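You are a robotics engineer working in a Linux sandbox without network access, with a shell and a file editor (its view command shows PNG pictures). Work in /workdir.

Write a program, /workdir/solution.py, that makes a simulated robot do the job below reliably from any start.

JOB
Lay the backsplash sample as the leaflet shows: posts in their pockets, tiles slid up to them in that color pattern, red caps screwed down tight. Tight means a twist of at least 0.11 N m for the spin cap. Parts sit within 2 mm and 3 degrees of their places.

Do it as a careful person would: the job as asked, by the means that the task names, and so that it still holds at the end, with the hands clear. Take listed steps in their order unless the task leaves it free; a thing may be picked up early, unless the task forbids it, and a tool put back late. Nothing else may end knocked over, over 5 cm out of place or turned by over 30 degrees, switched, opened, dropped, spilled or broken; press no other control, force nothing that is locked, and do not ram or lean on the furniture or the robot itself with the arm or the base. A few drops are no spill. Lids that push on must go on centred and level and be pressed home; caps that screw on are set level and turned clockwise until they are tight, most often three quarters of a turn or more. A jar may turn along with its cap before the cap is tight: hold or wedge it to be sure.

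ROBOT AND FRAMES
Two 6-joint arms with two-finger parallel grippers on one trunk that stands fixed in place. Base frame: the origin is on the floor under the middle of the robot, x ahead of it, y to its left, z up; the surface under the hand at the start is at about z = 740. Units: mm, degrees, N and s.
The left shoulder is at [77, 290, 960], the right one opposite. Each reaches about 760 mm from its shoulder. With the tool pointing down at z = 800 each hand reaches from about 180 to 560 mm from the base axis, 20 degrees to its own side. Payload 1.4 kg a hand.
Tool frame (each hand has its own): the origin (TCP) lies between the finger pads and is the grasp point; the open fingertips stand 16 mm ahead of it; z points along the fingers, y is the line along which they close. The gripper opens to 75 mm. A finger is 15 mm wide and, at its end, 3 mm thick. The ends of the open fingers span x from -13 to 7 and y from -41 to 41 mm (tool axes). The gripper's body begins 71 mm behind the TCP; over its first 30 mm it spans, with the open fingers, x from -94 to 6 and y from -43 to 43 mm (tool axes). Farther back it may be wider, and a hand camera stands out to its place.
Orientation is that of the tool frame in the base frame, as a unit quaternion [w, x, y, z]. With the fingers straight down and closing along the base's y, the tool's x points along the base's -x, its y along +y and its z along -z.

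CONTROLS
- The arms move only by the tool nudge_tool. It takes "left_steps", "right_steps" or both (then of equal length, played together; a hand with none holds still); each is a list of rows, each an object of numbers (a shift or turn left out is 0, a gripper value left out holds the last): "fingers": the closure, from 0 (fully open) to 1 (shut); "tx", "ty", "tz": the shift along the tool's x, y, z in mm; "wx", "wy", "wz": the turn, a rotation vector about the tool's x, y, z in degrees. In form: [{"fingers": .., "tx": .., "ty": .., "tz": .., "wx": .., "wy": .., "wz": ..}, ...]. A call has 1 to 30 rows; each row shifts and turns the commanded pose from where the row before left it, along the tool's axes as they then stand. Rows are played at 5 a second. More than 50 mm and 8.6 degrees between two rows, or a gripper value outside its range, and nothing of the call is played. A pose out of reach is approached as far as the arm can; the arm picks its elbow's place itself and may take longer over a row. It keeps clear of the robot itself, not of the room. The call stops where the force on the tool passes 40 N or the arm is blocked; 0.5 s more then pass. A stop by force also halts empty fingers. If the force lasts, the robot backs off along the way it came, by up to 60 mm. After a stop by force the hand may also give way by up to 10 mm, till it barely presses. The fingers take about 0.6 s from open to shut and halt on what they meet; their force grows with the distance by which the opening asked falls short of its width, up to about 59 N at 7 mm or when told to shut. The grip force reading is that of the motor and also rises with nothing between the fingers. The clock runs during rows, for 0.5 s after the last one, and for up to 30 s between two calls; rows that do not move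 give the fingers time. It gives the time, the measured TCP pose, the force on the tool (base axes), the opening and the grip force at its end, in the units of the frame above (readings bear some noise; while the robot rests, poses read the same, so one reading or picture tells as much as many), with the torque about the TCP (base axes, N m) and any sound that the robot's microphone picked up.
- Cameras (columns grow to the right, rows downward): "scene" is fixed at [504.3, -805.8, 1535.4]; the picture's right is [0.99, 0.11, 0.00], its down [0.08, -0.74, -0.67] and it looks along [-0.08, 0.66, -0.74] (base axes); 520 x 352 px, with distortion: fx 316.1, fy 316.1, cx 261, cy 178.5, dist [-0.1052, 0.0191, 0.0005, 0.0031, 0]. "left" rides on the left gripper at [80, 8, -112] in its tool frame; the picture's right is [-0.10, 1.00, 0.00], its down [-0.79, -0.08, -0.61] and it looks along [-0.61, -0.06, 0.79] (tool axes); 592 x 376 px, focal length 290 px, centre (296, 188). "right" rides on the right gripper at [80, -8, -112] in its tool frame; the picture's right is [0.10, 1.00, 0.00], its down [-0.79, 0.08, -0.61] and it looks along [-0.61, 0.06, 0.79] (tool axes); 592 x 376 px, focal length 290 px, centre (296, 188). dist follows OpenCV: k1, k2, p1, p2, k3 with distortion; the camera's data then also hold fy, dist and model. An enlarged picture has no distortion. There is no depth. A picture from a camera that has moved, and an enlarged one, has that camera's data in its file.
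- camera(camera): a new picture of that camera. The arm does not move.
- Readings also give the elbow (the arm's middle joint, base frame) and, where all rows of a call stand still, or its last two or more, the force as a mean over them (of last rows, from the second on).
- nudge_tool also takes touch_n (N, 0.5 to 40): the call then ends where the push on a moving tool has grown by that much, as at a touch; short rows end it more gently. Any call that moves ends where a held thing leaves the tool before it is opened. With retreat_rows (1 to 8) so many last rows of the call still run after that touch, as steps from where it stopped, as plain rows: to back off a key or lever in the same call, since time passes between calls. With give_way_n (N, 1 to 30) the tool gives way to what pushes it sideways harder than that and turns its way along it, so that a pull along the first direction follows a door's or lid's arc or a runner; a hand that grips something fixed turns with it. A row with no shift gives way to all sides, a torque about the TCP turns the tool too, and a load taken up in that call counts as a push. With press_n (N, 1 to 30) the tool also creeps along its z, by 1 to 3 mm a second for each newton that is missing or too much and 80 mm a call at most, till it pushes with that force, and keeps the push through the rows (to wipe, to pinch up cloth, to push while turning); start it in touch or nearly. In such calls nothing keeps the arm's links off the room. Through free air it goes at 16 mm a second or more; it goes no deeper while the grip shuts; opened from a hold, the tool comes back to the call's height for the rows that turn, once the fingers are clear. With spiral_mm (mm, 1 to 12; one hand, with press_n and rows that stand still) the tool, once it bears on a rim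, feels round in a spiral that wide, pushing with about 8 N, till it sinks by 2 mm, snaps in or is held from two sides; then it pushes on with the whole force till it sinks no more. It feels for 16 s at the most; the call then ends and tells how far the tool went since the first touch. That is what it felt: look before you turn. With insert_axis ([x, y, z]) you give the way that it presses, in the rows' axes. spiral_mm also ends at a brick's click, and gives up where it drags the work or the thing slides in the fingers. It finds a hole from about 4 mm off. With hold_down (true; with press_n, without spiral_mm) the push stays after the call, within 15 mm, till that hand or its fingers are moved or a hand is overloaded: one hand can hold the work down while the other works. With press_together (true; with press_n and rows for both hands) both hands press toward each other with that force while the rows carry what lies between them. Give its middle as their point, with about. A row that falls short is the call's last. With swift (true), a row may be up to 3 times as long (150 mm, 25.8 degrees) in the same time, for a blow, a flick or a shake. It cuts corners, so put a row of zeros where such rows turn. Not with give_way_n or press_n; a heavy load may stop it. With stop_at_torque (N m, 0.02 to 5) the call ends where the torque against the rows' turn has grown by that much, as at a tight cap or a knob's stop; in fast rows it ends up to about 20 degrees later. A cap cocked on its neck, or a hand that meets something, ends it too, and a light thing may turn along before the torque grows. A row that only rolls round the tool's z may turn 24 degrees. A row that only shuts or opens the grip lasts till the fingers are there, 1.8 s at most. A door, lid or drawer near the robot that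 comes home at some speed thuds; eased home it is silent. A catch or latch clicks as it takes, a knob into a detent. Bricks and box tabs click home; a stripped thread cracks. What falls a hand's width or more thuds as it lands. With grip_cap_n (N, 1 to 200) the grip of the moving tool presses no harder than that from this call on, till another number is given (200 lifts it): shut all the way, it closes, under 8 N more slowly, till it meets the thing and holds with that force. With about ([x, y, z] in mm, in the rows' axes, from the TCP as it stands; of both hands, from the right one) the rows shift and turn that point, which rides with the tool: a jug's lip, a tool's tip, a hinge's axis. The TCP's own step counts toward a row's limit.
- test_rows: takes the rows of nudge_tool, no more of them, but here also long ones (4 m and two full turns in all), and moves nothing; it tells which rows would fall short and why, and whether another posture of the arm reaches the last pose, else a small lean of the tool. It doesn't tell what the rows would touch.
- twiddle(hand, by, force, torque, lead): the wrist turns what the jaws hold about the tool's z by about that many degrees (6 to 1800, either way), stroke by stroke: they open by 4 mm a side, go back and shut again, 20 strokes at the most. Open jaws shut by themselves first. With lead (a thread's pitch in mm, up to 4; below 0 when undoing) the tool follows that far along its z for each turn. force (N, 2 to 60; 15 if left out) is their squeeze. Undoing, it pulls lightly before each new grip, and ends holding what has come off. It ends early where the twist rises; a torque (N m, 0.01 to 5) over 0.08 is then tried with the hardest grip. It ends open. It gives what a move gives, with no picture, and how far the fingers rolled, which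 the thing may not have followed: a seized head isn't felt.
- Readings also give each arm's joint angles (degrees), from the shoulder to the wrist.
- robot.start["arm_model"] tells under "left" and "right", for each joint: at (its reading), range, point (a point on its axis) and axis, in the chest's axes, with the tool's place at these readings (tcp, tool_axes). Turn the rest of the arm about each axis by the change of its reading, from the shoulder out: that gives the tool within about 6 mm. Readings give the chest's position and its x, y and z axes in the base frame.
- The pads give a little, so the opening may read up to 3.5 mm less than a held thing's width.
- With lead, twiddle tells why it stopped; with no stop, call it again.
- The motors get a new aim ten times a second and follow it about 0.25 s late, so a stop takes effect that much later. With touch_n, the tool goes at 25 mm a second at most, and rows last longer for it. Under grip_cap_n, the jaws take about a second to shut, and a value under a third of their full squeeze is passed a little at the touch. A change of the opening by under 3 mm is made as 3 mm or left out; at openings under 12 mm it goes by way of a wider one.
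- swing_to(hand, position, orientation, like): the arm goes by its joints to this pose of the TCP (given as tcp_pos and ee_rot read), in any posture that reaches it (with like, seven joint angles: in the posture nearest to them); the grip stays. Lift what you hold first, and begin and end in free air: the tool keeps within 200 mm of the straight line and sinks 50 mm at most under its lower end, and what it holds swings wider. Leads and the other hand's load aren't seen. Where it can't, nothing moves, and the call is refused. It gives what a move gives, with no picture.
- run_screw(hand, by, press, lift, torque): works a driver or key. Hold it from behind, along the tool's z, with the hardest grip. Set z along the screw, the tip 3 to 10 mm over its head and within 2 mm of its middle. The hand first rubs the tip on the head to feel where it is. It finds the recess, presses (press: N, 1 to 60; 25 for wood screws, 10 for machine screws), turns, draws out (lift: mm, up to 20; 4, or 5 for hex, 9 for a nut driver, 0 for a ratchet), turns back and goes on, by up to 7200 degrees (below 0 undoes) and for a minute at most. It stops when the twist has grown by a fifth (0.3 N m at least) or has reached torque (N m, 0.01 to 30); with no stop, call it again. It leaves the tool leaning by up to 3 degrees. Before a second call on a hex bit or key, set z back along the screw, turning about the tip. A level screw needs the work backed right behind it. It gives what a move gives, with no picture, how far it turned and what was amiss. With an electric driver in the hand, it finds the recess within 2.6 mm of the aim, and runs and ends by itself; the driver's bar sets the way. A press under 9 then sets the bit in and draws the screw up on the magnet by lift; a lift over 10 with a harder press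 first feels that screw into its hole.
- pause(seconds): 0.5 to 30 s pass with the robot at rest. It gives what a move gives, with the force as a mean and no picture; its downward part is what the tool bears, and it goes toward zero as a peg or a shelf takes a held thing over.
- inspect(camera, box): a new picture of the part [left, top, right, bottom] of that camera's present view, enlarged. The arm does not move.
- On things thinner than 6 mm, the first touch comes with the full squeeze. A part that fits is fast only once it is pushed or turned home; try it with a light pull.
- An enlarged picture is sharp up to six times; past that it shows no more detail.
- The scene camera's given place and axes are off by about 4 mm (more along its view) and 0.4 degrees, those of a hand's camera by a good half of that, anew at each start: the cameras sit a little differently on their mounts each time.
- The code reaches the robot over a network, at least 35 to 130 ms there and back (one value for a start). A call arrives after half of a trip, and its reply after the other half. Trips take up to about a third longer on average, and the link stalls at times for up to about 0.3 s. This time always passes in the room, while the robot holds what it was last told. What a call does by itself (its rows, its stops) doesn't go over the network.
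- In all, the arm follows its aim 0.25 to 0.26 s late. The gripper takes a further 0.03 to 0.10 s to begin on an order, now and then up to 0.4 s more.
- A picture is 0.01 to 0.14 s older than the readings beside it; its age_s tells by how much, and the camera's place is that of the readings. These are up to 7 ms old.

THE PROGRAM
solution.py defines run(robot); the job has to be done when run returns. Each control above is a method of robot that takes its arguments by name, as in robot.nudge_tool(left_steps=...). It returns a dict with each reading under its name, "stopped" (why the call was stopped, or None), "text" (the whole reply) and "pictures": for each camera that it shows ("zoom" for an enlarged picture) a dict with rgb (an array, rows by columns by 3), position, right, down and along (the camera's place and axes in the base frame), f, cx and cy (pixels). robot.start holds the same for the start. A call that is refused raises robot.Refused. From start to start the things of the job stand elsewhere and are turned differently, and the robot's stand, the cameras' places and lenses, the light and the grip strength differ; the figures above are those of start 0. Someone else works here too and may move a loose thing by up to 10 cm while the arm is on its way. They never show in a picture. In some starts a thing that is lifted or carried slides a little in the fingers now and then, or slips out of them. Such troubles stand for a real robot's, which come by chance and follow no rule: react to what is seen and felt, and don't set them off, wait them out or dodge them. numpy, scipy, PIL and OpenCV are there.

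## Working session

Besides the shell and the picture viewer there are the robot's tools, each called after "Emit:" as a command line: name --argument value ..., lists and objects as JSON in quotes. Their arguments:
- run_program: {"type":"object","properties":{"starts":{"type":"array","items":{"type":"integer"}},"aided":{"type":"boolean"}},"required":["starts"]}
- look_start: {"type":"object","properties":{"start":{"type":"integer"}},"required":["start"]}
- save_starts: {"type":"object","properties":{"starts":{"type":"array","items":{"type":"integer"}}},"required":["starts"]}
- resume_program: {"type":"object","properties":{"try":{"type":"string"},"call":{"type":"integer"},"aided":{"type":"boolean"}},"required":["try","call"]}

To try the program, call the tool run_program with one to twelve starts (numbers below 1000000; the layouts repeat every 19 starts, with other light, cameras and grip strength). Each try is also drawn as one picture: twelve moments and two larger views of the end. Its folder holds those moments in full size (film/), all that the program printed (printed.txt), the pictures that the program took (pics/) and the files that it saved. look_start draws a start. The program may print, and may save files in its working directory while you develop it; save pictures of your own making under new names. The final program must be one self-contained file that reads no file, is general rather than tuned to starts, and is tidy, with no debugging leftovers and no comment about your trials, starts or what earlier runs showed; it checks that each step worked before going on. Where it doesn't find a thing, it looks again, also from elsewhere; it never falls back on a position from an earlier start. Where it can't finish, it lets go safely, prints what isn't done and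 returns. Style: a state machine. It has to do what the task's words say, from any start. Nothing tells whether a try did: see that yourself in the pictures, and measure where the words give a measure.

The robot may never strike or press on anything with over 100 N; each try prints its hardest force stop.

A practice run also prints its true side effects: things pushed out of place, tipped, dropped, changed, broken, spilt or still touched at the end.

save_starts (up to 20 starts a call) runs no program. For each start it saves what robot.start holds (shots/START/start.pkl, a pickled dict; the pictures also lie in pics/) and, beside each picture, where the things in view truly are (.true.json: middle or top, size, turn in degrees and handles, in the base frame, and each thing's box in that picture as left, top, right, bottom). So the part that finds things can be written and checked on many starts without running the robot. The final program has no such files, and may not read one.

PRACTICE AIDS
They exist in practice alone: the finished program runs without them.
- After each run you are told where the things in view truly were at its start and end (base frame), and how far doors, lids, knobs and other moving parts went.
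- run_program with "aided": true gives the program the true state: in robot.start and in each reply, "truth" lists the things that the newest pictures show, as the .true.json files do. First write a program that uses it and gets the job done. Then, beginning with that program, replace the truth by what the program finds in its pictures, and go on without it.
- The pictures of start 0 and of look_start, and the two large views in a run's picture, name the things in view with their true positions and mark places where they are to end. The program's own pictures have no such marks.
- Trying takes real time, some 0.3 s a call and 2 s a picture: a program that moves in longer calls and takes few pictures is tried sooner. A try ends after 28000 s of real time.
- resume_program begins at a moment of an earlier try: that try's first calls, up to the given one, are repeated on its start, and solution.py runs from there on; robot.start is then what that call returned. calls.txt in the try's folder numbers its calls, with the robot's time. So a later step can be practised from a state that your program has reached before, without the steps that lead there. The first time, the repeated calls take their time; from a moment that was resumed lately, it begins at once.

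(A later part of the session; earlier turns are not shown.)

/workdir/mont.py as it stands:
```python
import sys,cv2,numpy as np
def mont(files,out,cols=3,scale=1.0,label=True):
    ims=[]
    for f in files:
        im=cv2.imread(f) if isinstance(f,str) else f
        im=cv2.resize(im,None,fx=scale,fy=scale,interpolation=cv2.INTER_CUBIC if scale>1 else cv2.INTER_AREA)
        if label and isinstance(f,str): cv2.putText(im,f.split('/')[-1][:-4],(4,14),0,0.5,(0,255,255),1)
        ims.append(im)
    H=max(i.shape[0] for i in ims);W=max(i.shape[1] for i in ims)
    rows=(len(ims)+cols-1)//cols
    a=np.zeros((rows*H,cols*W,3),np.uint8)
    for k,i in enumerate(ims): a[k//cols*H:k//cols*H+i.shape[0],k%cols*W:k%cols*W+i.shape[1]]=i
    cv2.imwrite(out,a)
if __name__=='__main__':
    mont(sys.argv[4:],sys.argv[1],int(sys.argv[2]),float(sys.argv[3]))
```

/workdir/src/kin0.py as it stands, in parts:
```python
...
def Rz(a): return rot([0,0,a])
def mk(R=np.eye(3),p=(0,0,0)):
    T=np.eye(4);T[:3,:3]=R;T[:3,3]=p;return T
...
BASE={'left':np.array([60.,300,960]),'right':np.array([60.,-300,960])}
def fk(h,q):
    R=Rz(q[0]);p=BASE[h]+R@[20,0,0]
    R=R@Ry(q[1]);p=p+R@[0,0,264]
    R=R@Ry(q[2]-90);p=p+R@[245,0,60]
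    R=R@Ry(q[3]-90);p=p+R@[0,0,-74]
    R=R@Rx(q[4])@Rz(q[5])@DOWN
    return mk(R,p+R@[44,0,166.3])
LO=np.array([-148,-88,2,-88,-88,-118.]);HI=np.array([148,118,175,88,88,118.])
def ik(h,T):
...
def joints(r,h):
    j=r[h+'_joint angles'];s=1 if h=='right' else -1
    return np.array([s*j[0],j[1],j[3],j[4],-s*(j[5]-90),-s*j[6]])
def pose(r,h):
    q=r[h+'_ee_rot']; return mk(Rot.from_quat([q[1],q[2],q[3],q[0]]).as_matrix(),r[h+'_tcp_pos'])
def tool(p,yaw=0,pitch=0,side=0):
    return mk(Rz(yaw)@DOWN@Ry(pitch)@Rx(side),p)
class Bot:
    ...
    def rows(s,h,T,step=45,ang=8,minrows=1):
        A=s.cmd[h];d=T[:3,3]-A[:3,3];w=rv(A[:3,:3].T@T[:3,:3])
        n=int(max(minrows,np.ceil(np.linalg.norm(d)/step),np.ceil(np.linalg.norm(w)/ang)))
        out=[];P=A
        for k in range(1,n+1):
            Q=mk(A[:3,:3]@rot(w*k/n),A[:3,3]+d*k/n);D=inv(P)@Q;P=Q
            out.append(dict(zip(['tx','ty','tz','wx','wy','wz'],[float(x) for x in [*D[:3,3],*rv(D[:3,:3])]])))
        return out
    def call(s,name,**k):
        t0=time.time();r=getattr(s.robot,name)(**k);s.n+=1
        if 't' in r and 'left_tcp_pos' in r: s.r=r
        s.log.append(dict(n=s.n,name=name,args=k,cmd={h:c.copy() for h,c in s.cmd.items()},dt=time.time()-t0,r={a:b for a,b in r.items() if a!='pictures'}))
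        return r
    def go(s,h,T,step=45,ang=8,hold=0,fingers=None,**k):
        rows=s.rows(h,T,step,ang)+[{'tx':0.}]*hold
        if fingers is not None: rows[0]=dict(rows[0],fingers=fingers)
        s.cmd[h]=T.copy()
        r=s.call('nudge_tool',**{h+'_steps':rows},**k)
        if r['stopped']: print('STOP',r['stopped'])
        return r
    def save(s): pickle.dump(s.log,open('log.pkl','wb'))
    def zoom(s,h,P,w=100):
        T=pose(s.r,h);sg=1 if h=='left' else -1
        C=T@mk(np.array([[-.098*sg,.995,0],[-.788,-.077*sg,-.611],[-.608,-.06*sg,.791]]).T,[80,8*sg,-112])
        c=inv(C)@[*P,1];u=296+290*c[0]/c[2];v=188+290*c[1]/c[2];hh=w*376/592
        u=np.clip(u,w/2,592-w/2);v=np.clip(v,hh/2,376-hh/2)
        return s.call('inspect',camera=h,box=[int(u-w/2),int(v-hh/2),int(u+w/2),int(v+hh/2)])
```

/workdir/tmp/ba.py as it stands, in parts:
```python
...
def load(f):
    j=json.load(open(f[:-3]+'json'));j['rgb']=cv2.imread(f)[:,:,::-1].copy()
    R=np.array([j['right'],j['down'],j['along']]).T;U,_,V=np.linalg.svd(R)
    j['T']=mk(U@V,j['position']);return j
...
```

```bash
cd /workdir; echo $PYTHONPATH; time python3 tmp/ba2.py runs/006_start19 2>&1 | grep -v Warn; python3 tmp/ba2.py runs/006_start0 2>&1 | grep -v Warn
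```

```text
{'h': np.float64(4.32), 'ex': np.float64(152.54), 'ey': np.float64(60.01), 'fx': np.float64(76.21), 'pw': np.float64(35.21), 'pl': np.float64(45.21), 'px': np.float64(76.23)} 0.1362460947807829
{'h': np.float64(4.31), 'ex': np.float64(152.64), 'ey': np.float64(60.95), 'fx': np.float64(76.32), 'pw': np.float64(35.21), 'pl': np.float64(45.2), 'px': np.float64(76.33)} 0.11845657913339526
{'h': np.float64(4.31), 'ex': np.float64(152.64), 'ey': np.float64(60.96), 'fx': np.float64(76.33), 'pw': np.float64(35.21), 'pl': np.float64(45.21), 'px': np.float64(76.33)} 0.12038102177765445
[30.2 23.9 91.  55.6 -1.5 -9.9] dp [-3.91  0.04  0.56] dr [ 1.65  1.5  -1.33] dq [-0.73 -0.33  0.41  0.41  2.06 -0.94]
[ 29.2  24.6  94.   54.3  -7.6 -52.8] dp [-2.67  2.95  1.13] dr [ 2.02  1.14 -1.05] dq [-0.47 -0.24  0.23  0.12  2.23 -0.86]
[31.7 25.1 94.2 52.2  5.9 36.9] dp [-4.03 -3.49  0.24] dr [ 1.18  1.45 -1.53] dq [-0.96 -0.56  0.72  0.37  1.66 -0.82]
[32.8 25.1 94.3 58.5  9.6 81.4] dp [-2.27 -5.09 -0.4 ] dr [ 1.01  1.32 -1.68] dq [-1.19 -0.4   0.59  0.29  1.54 -0.55]
[ 25.7  33.4 104.2  41.6   0.8  89. ] dp [-3.58 -2.87  0.53] dr [ 1.47  1.11 -1.46] dq [-0.97 -0.55  0.45  0.47  1.8  -0.52]
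[24.2 38.3 96.4 44.5  0.4 46.4] dp [-4.53 -0.96  0.83] dr [ 1.66  1.11 -1.39] dq [-0.79 -0.63  0.68  0.29  1.96 -0.63]
[20.1 41.4 90.9 47.2  0.2  5.3] dp [-3.69  1.62  2.02] dr [ 1.94  1.03 -1.47] dq [-0.64 -0.51  0.45  0.35  2.16 -0.85]
[ 15.7  41.4  92.7  46.8   0.2 -35. ] dp [-1.46  3.36  2.34] dr [ 2.05  0.84 -1.55] dq [-0.52 -0.16  0.01  0.39  2.22 -0.98]
[ 13.   36.1 102.2  42.3   0.2 -77.3] dp [0.84 3.02 3.48] dr [ 2.17  0.44 -1.47] dq [-0.59 -0.2  -0.12  0.25  2.23 -0.86]
[ 40.3  44.   85.8  49.6   0.2 -15.9] dp [-2.12 -2.13  0.84] dr [ 1.2   1.75 -1.65] dq [-0.99 -0.2   0.4   0.36  2.04 -0.67]
[ 43.2  27.5 117.2  12.1  -7.1 -16.6] dp [-3.79 -3.46 -1.08] dr [ 1.22  2.01 -0.49] dq [-1.03 -0.36  0.66  0.39  2.29 -0.38]
[47.7 38.8 95.4 45.1  0.4 66.6] dp [-1.9  -6.72 -1.17] dr [ 0.61  1.57 -1.72] dq [-1.18 -0.44  0.86  0.18  1.56 -0.55]
{'h': np.float64(4.34), 'ex': np.float64(152.71), 'ey': np.float64(60.03), 'fx': np.float64(76.32), 'pw': np.float64(35.16), 'pl': np.float64(45.23), 'px': np.float64(76.32)} 0.11663093939640473
{'h': np.float64(4.31), 'ex': np.float64(152.76), 'ey': np.float64(60.1), 'fx': np.float64(76.36), 'pw': np.float64(35.17), 'pl': np.float64(45.23), 'px': np.float64(76.36)} 0.11528331842015624
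{'h': np.float64(4.31), 'ex': np.float64(152.76), 'ey': np.float64(60.11), 'fx': np.float64(76.36), 'pw': np.float64(35.17), 'pl': np.float64(45.23), 'px': np.float64(76.36)} 0.11373069305036504
[30.3 24.1 90.8 55.7 -1.3 -9.9] dp [-3.4  -2.19  0.28] dr [ 1.63  1.15 -1.52] dq [-0.98 -0.74  1.06 -0.12  1.88 -0.86]
[ 29.4  24.7  94.   54.7  -7.6 -53.2] dp [-4.02  0.89  0.55] dr [ 1.76  0.99 -1.31] dq [-0.52 -0.69  1.   -0.19  1.92 -1.02]
[32.1 25.1 94.  51.8  5.3 36.7] dp [-1.87 -4.2  -0.61] dr [ 1.34  1.16 -1.71] dq [-1.2  -0.49  0.81 -0.11  1.65 -0.77]
[33.  25.1 94.  58.5  9.3 81.1] dp [-0.02 -3.86 -1.09] dr [ 1.24  1.19 -1.9 ] dq [-1.26 -0.03  0.21  0.03  1.66 -0.72]
[ 26.2  33.2 104.3  41.6   0.5  88.7] dp [-1.74 -1.95 -0.12] dr [ 1.75  0.91 -1.65] dq [-1.03 -0.34  0.22  0.16  1.96 -0.66]
[24.3 38.9 95.5 45.2  0.2 46.2] dp [-2.33 -1.58  0.17] dr [ 1.75  0.75 -1.63] dq [-0.98 -0.51  0.61 -0.13  1.9  -0.66]
[20.2 41.8 90.3 47.5  0.1  5.2] dp [-2.5  -0.42  1.41] dr [ 1.88  0.66 -1.58] dq [-0.9  -0.65  0.8  -0.17  1.99 -0.7 ]
[ 15.6  41.6  92.3  46.9   0.1 -34.9] dp [-2.64  0.58  2.18] dr [ 1.77  0.44 -1.66] dq [-0.71 -0.79  1.09 -0.35  1.84 -0.92]
[ 13.   36.3 101.6  42.8   0.1 -77.6] dp [-1.66  1.93  2.89] dr [ 1.93  0.47 -1.62] dq [-0.57 -0.59  0.67 -0.07  2.   -1.03]
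[ 40.1  44.3  85.3  49.9   0.2 -15.6] dp [-1.05 -3.97  0.36] dr [ 1.17  1.22 -1.96] dq [-1.16 -0.6   1.15 -0.36  1.68 -0.82]
[ 43.1  27.8 116.4  13.1  -7.1 -16.5] dp [-2.95 -5.08 -1.48] dr [ 1.2   1.71 -0.79] dq [-1.18 -0.49  1.06 -0.08  2.04 -0.42]
[47.8 39.  94.9 45.5  0.4 66.6] dp [-0.05 -5.7  -1.97] dr [ 0.9   1.37 -1.99] dq [-1.29 -0.23  0.67 -0.18  1.61 -0.7 ]
real	0m16.541s
user	0m18.751s
sys	0m1.741s
```

View /workdir/tmp/top.png

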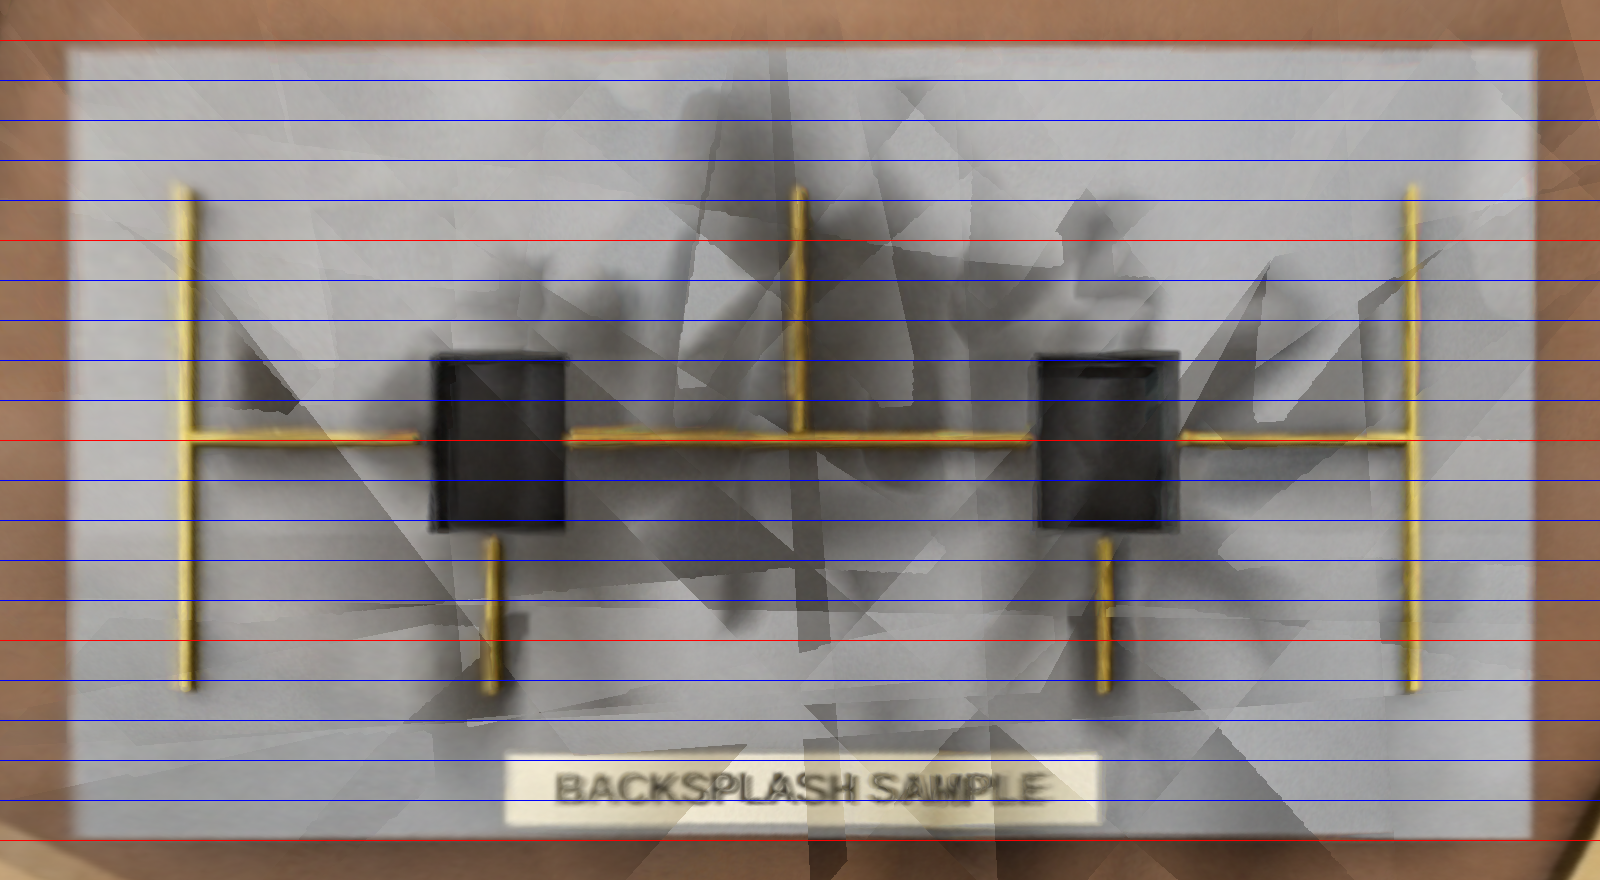

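```bash
cd /workdir; cat > tmp/lay.py <<'EOF'
import sys,json
sys.path.insert(0,'/workdir/src')
from kin0 import *
def layout(s):
    seen={}
    for c in ['scene','left','right']:
        for t in json.load(open(f'/workdir/shots/{s}/pics/000_{c}.true.json'))['things']:
            if any(w in t['name'] for w in ['tile','leveling','spin cap']): seen[(t['name'],tuple(t['centre']))]=t
    return list(seen.values())
def margin(h,T):
    q=ik(h,T)
    if q is None: return -99
    lo=LO.copy();lo[2]=22
    return min((q-lo).min(),(HI-q).min())
EOF
cat > tmp/reach.py <<'EOF'
from lay import *
def best(h,p,yaw,pitch,side=0,lift=(0,35)):
    return max(min(margin(h,tool(np.array(p)+[0,0,z],yaw+f,pitch,side)) for z in lift) for f in (0,180))
for s in range(19):
    L=layout(s);B=[t for t in L if 'backer' in t['name']][0];TB=mk(Rz(B['yaw']),[*B['centre'][:2],754])
    slots={'green long tile':[(-76,45),(0,-45)],'white long tile':[(76,45)],'white half tile':[(-114,-45)],'blue half tile':[(114,-45)]}
    print('start',s)
    def rng(h,p,yaw):
        ok=[ph for ph in range(-30,31,5) if best(h,p,yaw,ph)>4]
        return ok
    def f(o): return '--' if not o else f'{o[0]}..{o[-1]}' if len(o)==(o[-1]-o[0])//5+1 else str(o)
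    for t in L:
        if t['name'] in slots:
            o={h:rng(h,[*t['centre'][:2],770],t['yaw']) for h in BASE}
            line=f"  {t['name'][:10]} pick L {f(o['left'])} R {f(o['right'])}"
            for sl in slots[t['name']]:
                d={h:rng(h,(TB@[*sl,16,1])[:3],B['yaw']) for h in BASE}
                c=[(abs(x),h[0],x) for h in BASE for x in set(o[h])&set(d[h])]
                line+=f" | put L {f(d['left'])} R {f(d['right'])} => {min(c)[1:] if c else 'NONE'}"
            if 'NONE' in line or any(f'{v})' in line for v in (15,20,25,30)): print(line)
EOF
python3 tmp/reach.py
```

```text
start 0
  white long pick L -30..30 R -- | put L -30..-30 R -30..30 => ('l', -30)
start 1
  white long pick L -30..30 R -- | put L -- R -30..30 => NONE
start 2
  green long pick L -- R -- | put L -30..-15 R -30..30 => NONE | put L -30..-15 R [-30, -25, -20, -5, 0, 5, 10, 15, 20, 25, 30] => NONE
  white long pick L -- R -- | put L -30..20 R [-30, -25, -20, -15, -10, -5, 0, 30] => NONE
  green long pick L -30..30 R -- | put L -30..-15 R -30..30 => ('l', -15) | put L -30..-15 R [-30, -25, -20, -5, 0, 5, 10, 15, 20, 25, 30] => ('l', -15)
  blue half  pick L -- R -30..30 | put L -30..15 R -- => NONE
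start 3
  green long pick L -30..30 R -30..-30 | put L -30..-25 R -30..30 => ('l', -25) | put L -30..-15 R -30..30 => ('l', -15)
start 4
  green long pick L -- R -- | put L -- R -- => NONE | put L -30..-30 R -30..30 => NONE
  white long pick L -- R -- | put L -- R -- => NONE
  green long pick L -30..30 R -- | put L -- R -- => NONE | put L -30..-30 R -30..30 => ('l', -30)
start 5
  green long pick L -30..30 R -30..-30 | put L -- R -30..30 => ('r', -30) | put L -- R -30..30 => ('r', -30)
start 6
  white long pick L -30..30 R -- | put L -30..-15 R -30..25 => ('l', -15)
start 7
  green long pick L -- R [-30, 10, 15, 20, 25, 30] | put L -- R -30..-20 => ('r', -30) | put L -- R -30..30 => ('r', 10)
  white long pick L -30..30 R -- | put L -- R -30..30 => NONE
  green long pick L -30..30 R -- | put L -- R -30..-20 => NONE | put L -- R -30..30 => NONE
start 8
  green long pick L -- R -- | put L -- R -30..30 => NONE | put L -- R -30..30 => NONE
  white long pick L -- R -- | put L -30..-5 R -30..30 => NONE
  green long pick L -30..30 R -- | put L -- R -30..30 => NONE | put L -- R -30..30 => NONE
start 9
  green long pick L -- R 30..30 | put L 15..30 R -- => NONE | put L -30..-15 R [-30, -25, -20, -15, -10, 0, 5, 10, 15, 20, 25, 30] => ('r', 30)
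  white long pick L -- R -- | put L -- R -- => NONE
  green long pick L -30..30 R -- | put L 15..30 R -- => ('l', 15) | put L -30..-15 R [-30, -25, -20, -15, -10, 0, 5, 10, 15, 20, 25, 30] => ('l', -15)
  white half pick L -- R -30..30 | put L -30..30 R -- => NONE
start 10
  green long pick L -- R -- | put L -- R -30..30 => NONE | put L -- R 30..30 => NONE
  white long pick L -- R -- | put L -30..-25 R [-30, -25, -20, -15, -10, -5, 5, 10, 15, 20, 25, 30] => NONE
  green long pick L -30..30 R -- | put L -- R -30..30 => NONE | put L -- R 30..30 => NONE
  white half pick L -- R -30..30 | put L -- R -- => NONE
  blue half  pick L -- R -30..30 | put L -- R -- => NONE
start 11
  white long pick L -30..30 R -- | put L -- R -30..30 => NONE
  green long pick L -30..30 R -30..-25 | put L -- R -30..30 => ('r', -25) | put L -- R -30..30 => ('r', -25)
start 12
  white long pick L -30..30 R -- | put L -30..-20 R -30..30 => ('l', -20)
start 13
  white long pick L [-30, -25, -20, 0, 5, 10, 15, 20, 25, 30] R -- | put L -- R -30..30 => NONE
  green long pick L -30..30 R -- | put L -- R -30..30 => NONE | put L -- R -30..30 => NONE
start 14
start 15
  green long pick L -- R 15..30 | put L -30..30 R -30..25 => ('r', 15) | put L -- R -30..10 => NONE
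  white long pick L [-30, -25, -20, -15, -10, 5, 10, 15, 20, 25, 30] R -- | put L -- R -30..-10 => NONE
  green long pick L -30..30 R -- | put L -30..30 R -30..25 => ('l', 0) | put L -- R -30..10 => NONE
  blue half  pick L -- R -30..30 | put L -- R -30..-15 => ('r', -15)
start 16
  green long pick L -- R 20..30 | put L -30..10 R -30..30 => ('r', 20) | put L -30..-15 R -30..15 => NONE
  white long pick L -- R -- | put L -30..-25 R -30..-20 => NONE
  green long pick L -30..30 R -- | put L -30..10 R -30..30 => ('l', 0) | put L -30..-15 R -30..15 => ('l', -15)
start 17
  green long pick L -- R -- | put L -- R -- => NONE | put L [-30, -25, 10, 15, 20, 25, 30] R -30..-5 => NONE
  white long pick L -- R -- | put L -- R [-30, -25, -20, -15, 0, 5, 10, 15, 20, 25, 30] => NONE
  green long pick L -30..30 R -- | put L -- R -- => NONE | put L [-30, -25, 10, 15, 20, 25, 30] R -30..-5 => ('l', 10)
  white half pick L -- R -30..30 | put L -30..30 R -30..-30 => ('r', -30)
start 18
  green long pick L -- R -- | put L -- R -30..30 => NONE | put L -- R -30..30 => NONE
  white long pick L -- R -- | put L -30..-5 R -30..10 => NONE
  green long pick L -30..30 R -- | put L -- R -30..30 => NONE | put L -- R -30..30 => NONE
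  blue half  pick L -- R -30..30 | put L [-30, -25, 5, 10, 15, 20, 25, 30] R -30..-20 => ('r', -20)
```

```bash
cd /workdir; cat > src/e2.py <<'EOF'
DQ=np.array([-1.0,-.55,.75,-.1,1.9,-.8])
def c_(T,h='right'): return fk(h,ik(h,T)-DQ)
DB=np.array([.3,.7,.5,.5,.5,.45])
def qrows(b,h,qs):
    out=[]
    for q in qs:
        T=fk(h,q);out+=b.rows(h,T,50,8.6);b.cmd[h]=T
    return out
def run(robot):
    b=Bot(robot);h='right'
    TB=mk(Rz(-65),[382,-107,754])
    def P(x,y,z=0): return (TB@[x,y,z,1])[:3]
    b.go('left',tool([300,330,960],0))
    # post
    for p,yaw,pitch,tgt in [([393,-529,830],-30,10,[393,-529,760]),([393,-529,800],-120,-20,[393,-529,762]),([393,-529,800],-30,-25,[393,-529,762]),([281,-377,830],-30,10,[281,-377,760]),([291,-377,805],-90,-25,[281,-377,760]),([377,-426,810],-94,0,[377,-426,760]),([457,-431,795],-94,-20,[457,-431,760])]:
        b.go(h,c_(tool(p,yaw,pitch)),hold=1);b.call('camera',camera=h);b.zoom(h,tgt,130 if tgt[0] in (393,281) else 240)
    b.go(h,c_(tool([400,-300,880],-40,0)))
    b.go(h,c_(tool(P(0,0,130),25,0)))
    b.call('inspect',camera='scene',box=[170,80,290,200])
    for f in [0,.3,.6,.9,1,0]:
        b.go(h,b.cmd[h],fingers=f,hold=2);print(f,b.r['right_finger_gap']);b.call('camera',camera=h);b.call('inspect',camera=h,box=[190,120,400,253])
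    rng=np.random.default_rng(0)
    for mode in ['slow','fast','slow','fast','hold','slow','fast','hold','slow','fast','hold']:
        T=tool(P(*rng.uniform(-40,40,2),40),rng.uniform(90,115),0);q=ik(h,T)
        b.go(h,tool(T[:3,3]+[0,0,20],100,0))
        b.go(h,T);e0=pose(b.r,h)[:3,3]-T[:3,3]
        sg=np.array([1,1,-1,1,1,1])
        amps={'slow':[2,-1.8,1.6,-1.4,1.2,-1,.8,-.6,.4,0],'fast':[2,-1.6,1.2,-.8,.4,0],'hold':[1.6,1.6,-1.3,-1.3,1,1,-.7,-.7,0]}[mode]
        b.call('nudge_tool',right_steps=qrows(b,h,[q+a*DB*sg for a in amps]))
        print(mode,e0,'->',pose(b.r,h)[:3,3]-T[:3,3],joints(b.r,h)-q)
    b.save()
EOF
cat src/kin0.py src/e2.py > solution.py
```

```text
(no output)
```

Emit:
run_program --starts '[0]'

```text
start 0: the program ran to its end; ended at 77 s after 76 calls; force stops 0; side effects: none; picture: runs/007_start0/film.png
truly, at the start (base frame, mm): tile backer board middle [382.0, -107.0, 749.0], turned -65.0 degrees; green long tile middle [537.0, -436.0, 758.0], turned -94.0 degrees; white long tile middle [542.0, 253.0, 758.0], turned -80.0 degrees; green long tile middle [463.0, 240.0, 758.0], turned -80.0 degrees; white half tile middle [457.0, -431.0, 758.0], turned -94.0 degrees; blue half tile middle [377.0, -426.0, 758.0], turned -94.0 degrees; leveling post middle [307.0, 166.0, 764.0], turned 167.0 degrees; leveling post middle [393.0, -529.0, 761.0], turned 178.0 degrees; spin cap middle [365.0, 300.0, 760.0], turned 40.0 degrees; spin cap middle [281.0, -377.0, 760.0], turned 157.0 degrees; right tile board middle [422.0, -429.0, 747.0], turned -94.0 degrees; left tile board middle [429.0, 234.0, 747.0], turned -80.0 degrees
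truly, at the end (base frame, mm): tile backer board middle [382.0, -107.0, 749.0], turned -65.0 degrees; green long tile middle [537.0, -436.0, 758.0], turned -94.0 degrees; white long tile middle [542.0, 253.0, 758.0], turned -80.0 degrees; green long tile middle [463.0, 240.0, 758.0], turned -80.0 degrees; white half tile middle [457.0, -431.0, 758.0], turned -94.0 degrees; blue half tile middle [377.0, -426.0, 758.0], turned -94.0 degrees; leveling post middle [307.0, 166.0, 764.0], turned 167.0 degrees; leveling post middle [393.0, -529.0, 761.0], turned 178.0 degrees; spin cap middle [365.0, 300.0, 760.0], turned 40.0 degrees; spin cap middle [281.0, -377.0, 760.0], turned 157.0 degrees; left tile board middle [429.0, 234.0, 747.0], turned -80.0 degrees; right tile board middle [422.0, -429.0, 747.0], turned -94.0 degrees; tile leaflet middle [802.0, -103.0, 873.0], turned -73.0 degrees
0 75.1
0.3 53.1
0.6 29.9
0.9 8.1
1 0.0
0 74.8
slow [ 0.36 -0.19  5.3 ] -> [-0.44 -0.19 -0.8 ] [ 0.05  0.06  0.11 -0.07 -0.    0.02]
fast [4.03 0.35 6.5 ] -> [ 0.63 -0.15  1.3 ] [-0.09 -0.23 -0.02 -0.05  0.1   0.07]
slow [2.56 3.87 8.5 ] -> [-1.44  0.67 -0.8 ] [ 0.11  0.09 -0.02  0.23  0.1   0.2 ]
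fast [-3.21 -0.33  3.2 ] -> [-1.61 -0.03 -1.  ] [ 0.09 -0.1   0.36 -0.16  0.1  -0.06]
hold [2.33 1.58 5.5 ] -> [-2.87 -0.22 -0.4 ] [ 0.12 -0.26  0.6  -0.04  0.3   0.04]
slow [1.83 1.4  8.9 ] -> [-0.67  0.6   1.5 ] [ 0.1  -0.21  0.06  0.14 -0.   -0.03]
fast [-1.02  1.39  5.6 ] -> [-1.62  0.19  0.8 ] [ 0.16 -0.28  0.26  0.12 -0.   -0.06]
hold [ 2.33 -0.71  6.2 ] -> [-1.87 -2.01 -1.4 ] [-0.13  0.04  0.39 -0.02  0.1  -0.15]
slow [-0.47 -0.3   0.4 ] -> [-1.47 -0.6  -0.4 ] [ 0.07 -0.1   0.31 -0.01 -0.    0.1 ]
fast [1.99 2.09 9.  ] -> [-0.01  0.49  1.7 ] [-0.04 -0.28  0.03  0.05  0.1  -0.02]
hold [3.68 2.62 7.8 ] -> [-1.92 -1.88 -1.5 ] [-0.14  0.17  0.24  0.18  0.1  -0.04]
```

```bash
cd /workdir; ls runs/007_start0/pics/*.png | xargs -n1 basename | tr '\n' ' '; python3 mont.py tmp/m.png 3 1 $(ls runs/007_start0/pics/*zoom.png | head -9);  python3 mont.py tmp/m2.png 3 1 $(ls runs/007_start0/pics/*right.png | tail -n +7 | head -7) $(ls runs/007_start0/pics/*zoom.png | tail -4 | head -2)
```

```text
000_left.png 000_right.png 000_scene.png 003_right.png 004_zoom.png 007_right.png 008_zoom.png 010_right.png 011_zoom.png 014_right.png 015_zoom.png 017_right.png 018_zoom.png 020_right.png 021_zoom.png 024_right.png 025_zoom.png 028_zoom.png 031_right.png 032_zoom.png 034_right.png 035_zoom.png 037_right.png 038_zoom.png 040_right.png 041_zoom.png 044_right.png 045_zoom.png 047_right.png 048_zoom.png 
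```

View /workdir/tmp/m.png

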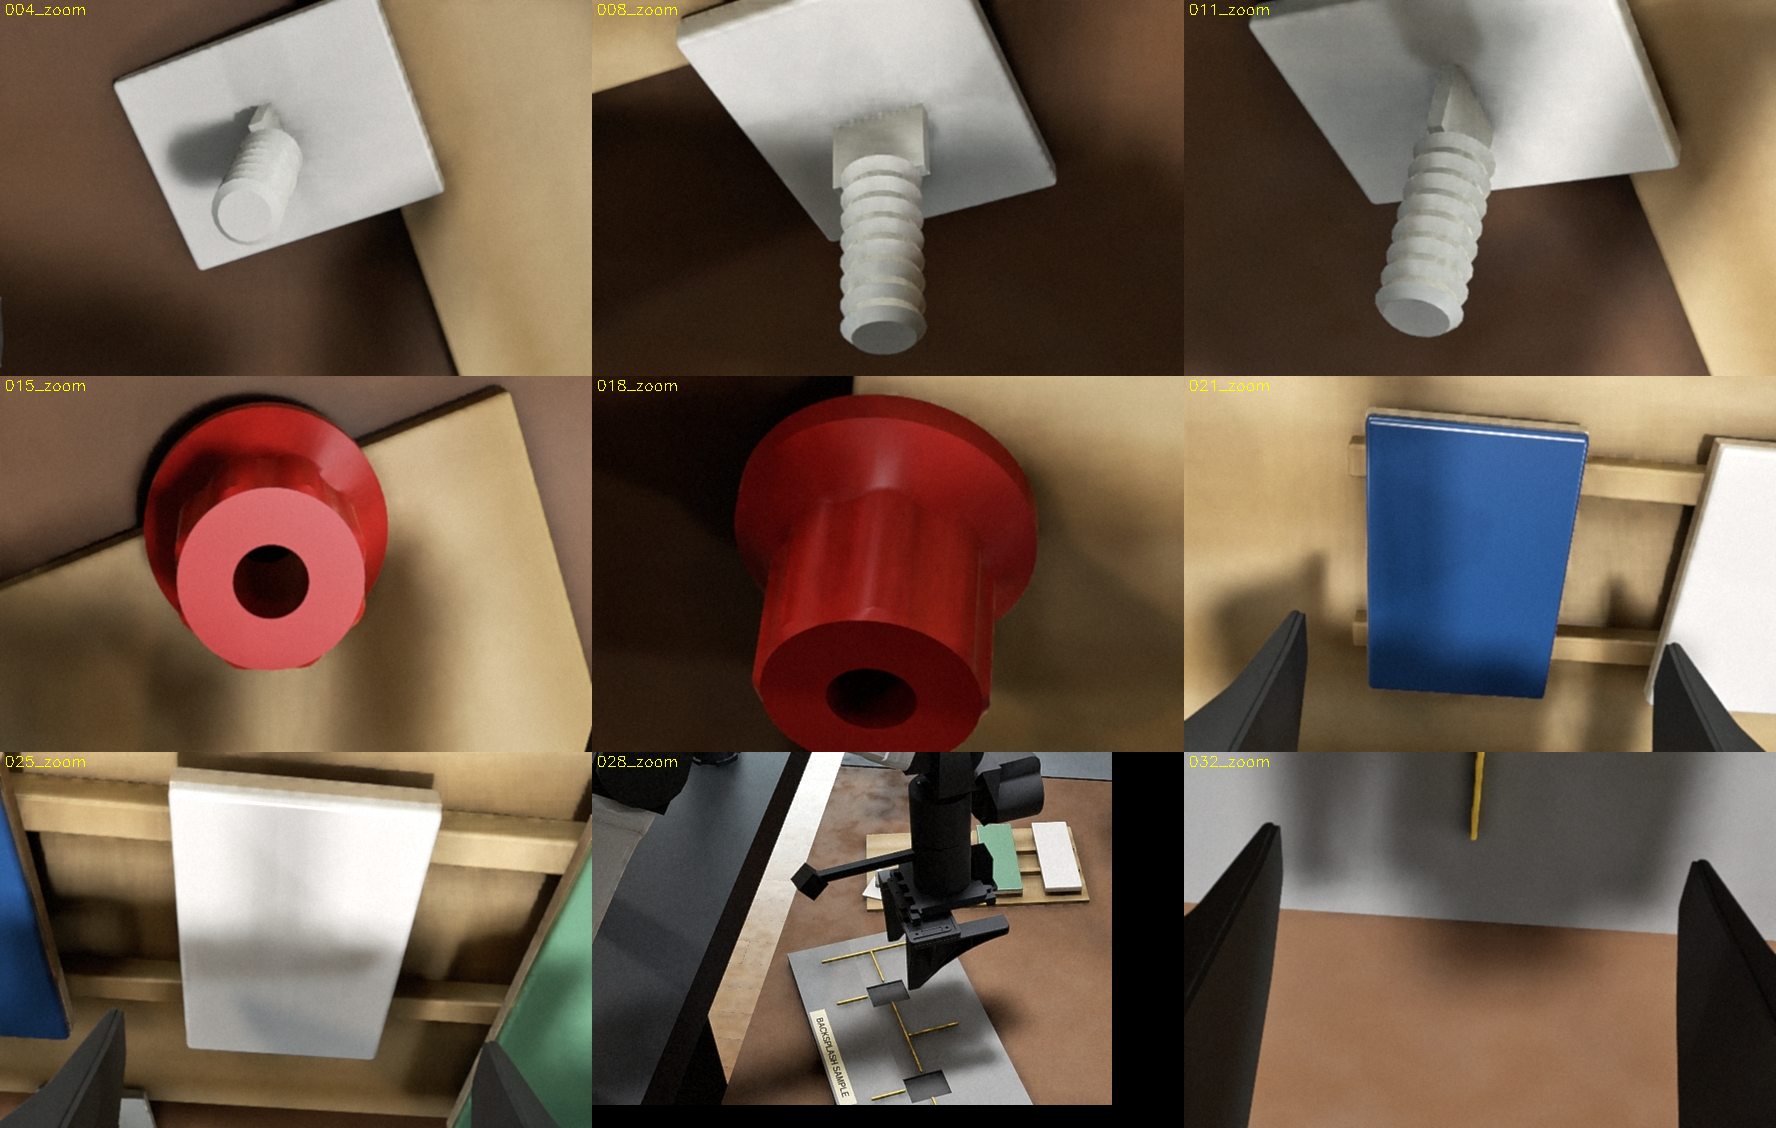

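View /workdir/tmp/m2.png

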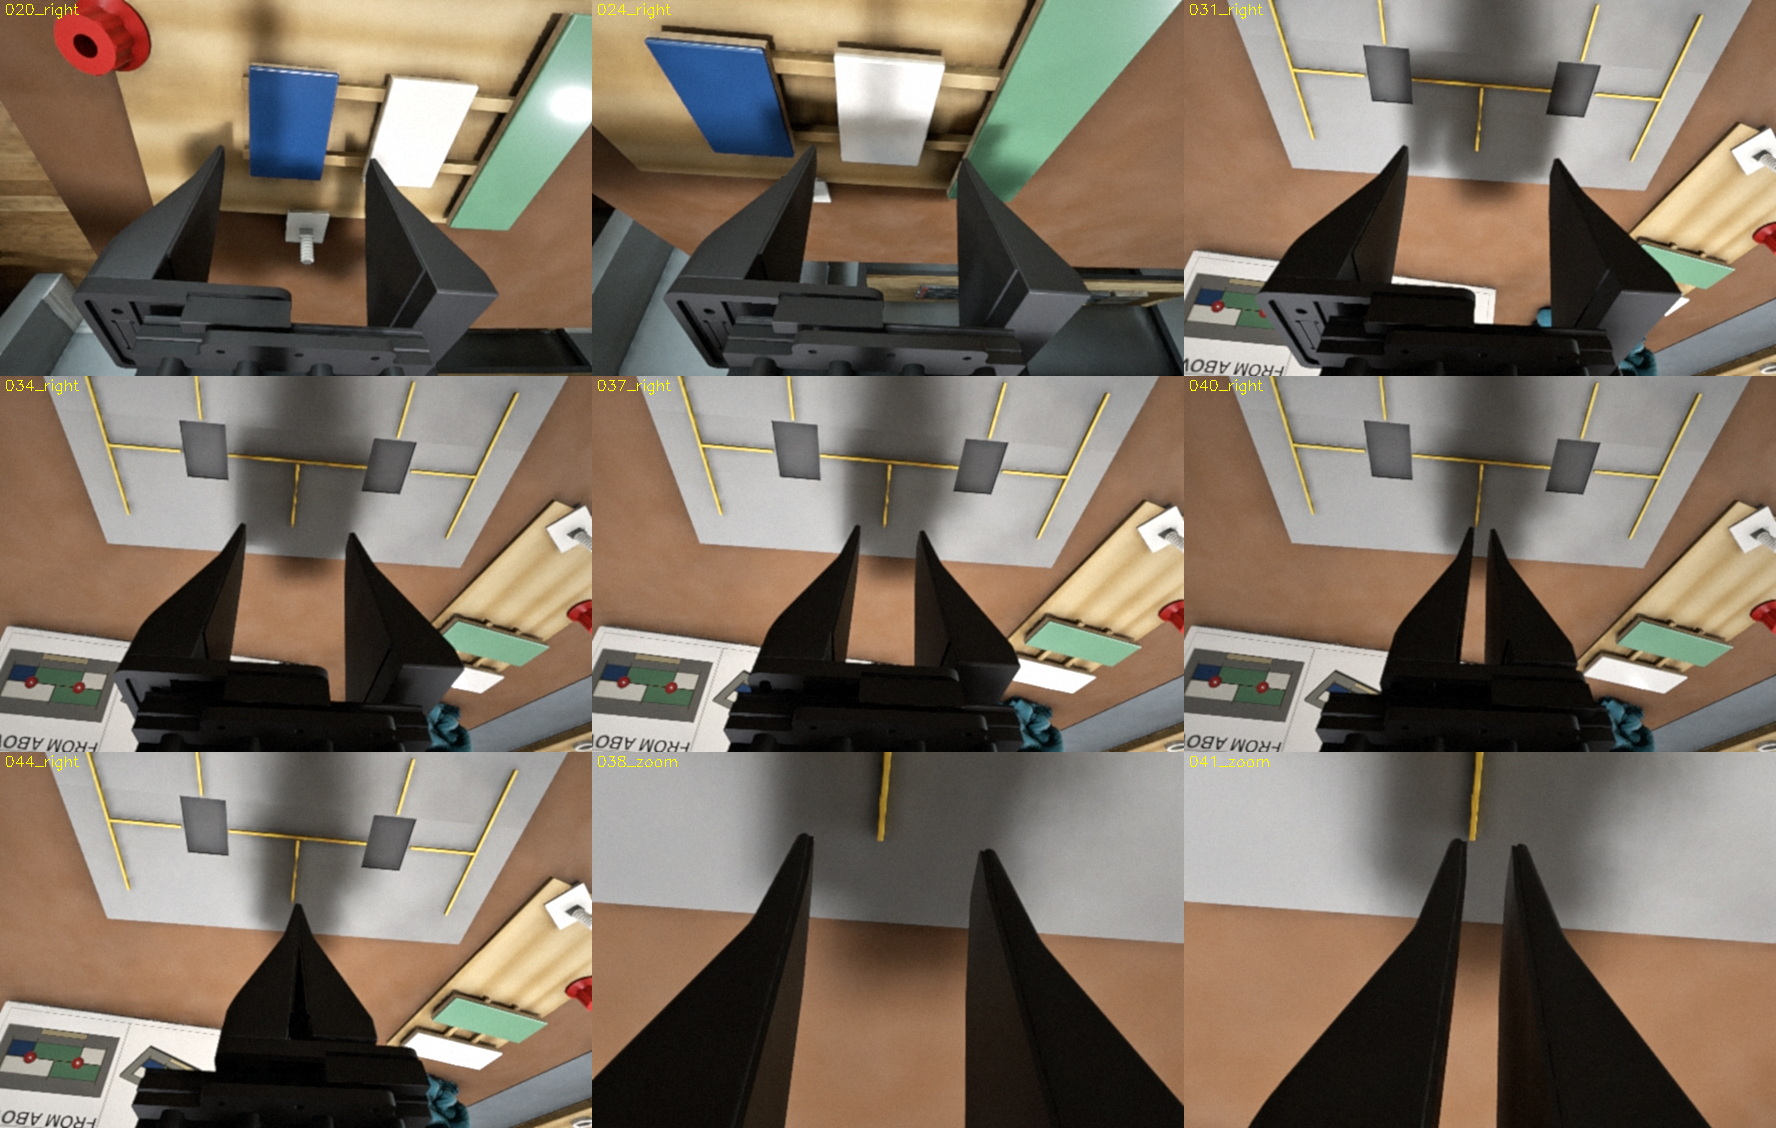

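```bash
cd /workdir; cat > src/e3.py <<'EOF'
DQ=np.array([-1.0,-.55,.75,-.1,1.9,-.8])
def c_(T,h='right'): return fk(h,ik(h,T)-DQ)
def qrows(b,h,qs):
    out=[]
    for q in qs:
        T=fk(h,q);out+=b.rows(h,T,50,8.6);b.cmd[h]=T
    return out
def run(robot):
    b=Bot(robot);h='right'
    TB=mk(Rz(-65),[382,-107,754])
    def P(x,y,z=0): return (TB@[x,y,z,1])[:3]
    b.go('left',tool([300,330,960],0))
    T=tool(P(40,-40,60),70,0);b.go(h,c_(T),fingers=1.)
    q=ik(h,b.cmd[h]);q0=q.copy()
    for k in range(44):
        q=q+np.array([.07,.12,-.12,.12,.12,.12])*(1 if k<16 else -1 if k<38 else 0)
        b.call('nudge_tool',right_steps=qrows(b,h,[q]))
        T=pose(b.r,h)
        print(k,q-q0,ik(h,T)-q0,b.r['right_wrist_force'])
    T=c_(tool(P(40,-40,30),70,0));b.go(h,T)
    for d in [[0,0,-4]]*10+[[4,0,0]]*4+[[-4,0,0]]*6+[[0,4,0]]*4+[[0,-4,0]]*6+[[0,0,4]]*8:
        T=mk(T[:3,:3],T[:3,3]+d);b.go(h,T);X=pose(b.r,h)
        print(d,T[:3,3],X[:3,3],ik(h,T)-ik(h,X),b.r['right_wrist_force'],b.r['right_moment'])
        if d[2]==-4 and T[2,3]<748: b.call('camera',camera=h)
    b.save()
EOF
cat src/kin0.py src/e3.py > solution.py
```

```text
(no output)
```

Emit:
run_program --starts '[0]'

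```text
start 0: the program ran to its end; ended at 67 s after 86 calls; force stops 0; side effects: none; picture: runs/008_start0/film.png
truly, at the start (base frame, mm): tile backer board middle [382.0, -107.0, 749.0], turned -65.0 degrees; green long tile middle [537.0, -436.0, 758.0], turned -94.0 degrees; white long tile middle [542.0, 253.0, 758.0], turned -80.0 degrees; green long tile middle [463.0, 240.0, 758.0], turned -80.0 degrees; white half tile middle [457.0, -431.0, 758.0], turned -94.0 degrees; blue half tile middle [377.0, -426.0, 758.0], turned -94.0 degrees; leveling post middle [307.0, 166.0, 764.0], turned 167.0 degrees; leveling post middle [393.0, -529.0, 761.0], turned 178.0 degrees; spin cap middle [365.0, 300.0, 760.0], turned 40.0 degrees; spin cap middle [281.0, -377.0, 760.0], turned 157.0 degrees; right tile board middle [422.0, -429.0, 747.0], turned -94.0 degrees; left tile board middle [429.0, 234.0, 747.0], turned -80.0 degrees
truly, at the end (base frame, mm): tile backer board middle [382.0, -107.0, 749.0], turned -65.0 degrees; green long tile middle [537.0, -436.0, 758.0], turned -94.0 degrees; white long tile middle [542.0, 253.0, 758.0], turned -80.0 degrees; green long tile middle [463.0, 240.0, 758.0], turned -80.0 degrees; white half tile middle [457.0, -431.0, 758.0], turned -94.0 degrees; blue half tile middle [377.0, -426.0, 758.0], turned -94.0 degrees; leveling post middle [307.0, 166.0, 764.0], turned 167.0 degrees; leveling post middle [393.0, -529.0, 761.0], turned 178.0 degrees; spin cap middle [365.0, 300.0, 760.0], turned 40.0 degrees; spin cap middle [281.0, -377.0, 760.0], turned 157.0 degrees; left tile board middle [429.0, 234.0, 747.0], turned -80.0 degrees; right tile board middle [422.0, -429.0, 747.0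], turned -94.0 degrees; tile leaflet middle [802.0, -103.0, 873.0], turned -73.0 degrees
[-0.07  3.12  2.19 -3.88  1.32  0.32] [0.7, 1.1, 16.1] [0.03, 0.14, -0.02]
[0, 4, 0] [ 358.18 -154.26  744.27] [ 368.5 -154.8  770.2] [ 0.23  3.45  1.55 -3.54  1.55 -0.15] [0.1, -0.7, 13.3] [0.08, 0.09, -0.02]
[0, 4, 0] [ 358.18 -150.26  744.27] [ 368.1 -154.   770.3] [ 0.26  3.64  1.   -3.26  2.37 -0.19] [-2.7, -2.2, 14.4] [0.1, 0.07, 0.03]
[0, 4, 0] [ 358.18 -146.26  744.27] [ 368.2 -153.6  770.4] [ 0.48  3.55  0.96 -3.56  2.98 -0.4 ] [-3.1, -3.2, 14.7] [0.13, -0.04, 0.02]
[0, 4, 0] [ 358.18 -142.26  744.27] [ 368.5 -153.3  770.7] [ 0.78  3.57  0.81 -3.75  3.46 -0.68] [-1.4, -2.9, 14.1] [0.17, 0.0, 0.05]
[0, -4, 0] [ 358.18 -146.26  744.27] [ 368.6 -153.5  770.7] [ 0.29  3.23  1.47 -4.09  3.46 -0.2 ] [-0.8, -1.6, 13.8] [0.13, 0.0, -0.02]
[0, -4, 0] [ 358.18 -150.26  744.27] [ 369.1 -154.7  770.7] [-0.08  3.01  1.92 -4.19  3.57  0.26] [1.0, 0.1, 14.5] [0.04, 0.04, -0.01]
[0, -4, 0] [ 358.18 -154.26  744.27] [ 369.4 -155.5  770.7] [-0.42  2.99  2.09 -4.    3.43  0.59] [0.6, 1.1, 15.0] [0.05, -0.01, -0.05]
[0, -4, 0] [ 358.18 -158.26  744.27] [ 369.4 -156.4  770.4] [-0.54  3.02  2.18 -3.81  2.71  0.6 ] [-0.1, 1.8, 15.6] [0.1, -0.01, -0.05]
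[0, -4, 0] [ 358.18 -162.26  744.27] [ 369.4 -156.9  770.3] [-0.74  3.2   2.07 -3.34  2.09  0.8 ] [0.9, 2.5, 16.4] [0.03, 0.06, -0.06]
[0, -4, 0] [ 358.18 -166.26  744.27] [ 369.4 -157.3  770.1] [-1.02  3.18  2.23 -3.17  1.59  1.08] [-0.5, 5.0, 16.5] [-0.1, 0.12, -0.07]
[0, 0, 4] [ 358.18 -166.26  748.27] [ 369.3 -157.3  770.4] [-0.93  2.61  2.16 -2.55  1.36  0.99] [0.7, 3.2, 13.1] [-0.03, 0.1, -0.03]
[0, 0, 4] [ 358.18 -166.26  752.27] [ 369.4 -157.5  770.6] [-0.8   2.05  2.05 -1.88  1.12  0.71] [1.1, 3.4, 11.5] [-0.09, 0.12, -0.06]
[0, 0, 4] [ 358.18 -166.26  756.27] [ 369.5 -157.7  770.8] [-0.55  1.55  1.87 -1.13  0.65  0.53] [1.3, 4.2, 9.2] [-0.03, 0.06, -0.06]
[0, 0, 4] [ 358.18 -166.26  760.27] [ 369.5 -157.7  771.1] [-0.55  0.99  1.75 -0.44  0.65  0.53] [1.7, 3.1, 6.4] [-0.01, 0.03, -0.02]
[0, 0, 4] [ 358.18 -166.26  764.27] [ 369.4 -158.   771.3] [-0.48  0.47  1.53  0.29  0.53  0.3 ] [2.1, 3.4, 4.0] [-0.06, 0.06, -0.03]
[0, 0, 4] [ 358.18 -166.26  768.27] [ 368.9 -158.   771.6] [-0.48 -0.08  1.4   0.85  0.42  0.21] [4.5, 2.9, 1.5] [-0.02, 0.0, -0.05]
[0, 0, 4] [ 358.18 -166.26  772.27] [ 363.9 -161.5  771.8] [-0.45 -0.42  0.69  0.87  0.51  0.2 ] [2.1, 2.0, 0.0] [0.03, -0.07, 0.01]
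[0, 0, 4] [ 358.18 -166.26  776.27] [ 359.9 -164.7  772.5] [-0.27 -0.94  0.47  0.46  0.39  0.14] [1.0, 0.7, -1.0] [0.01, -0.06, -0.02]
```

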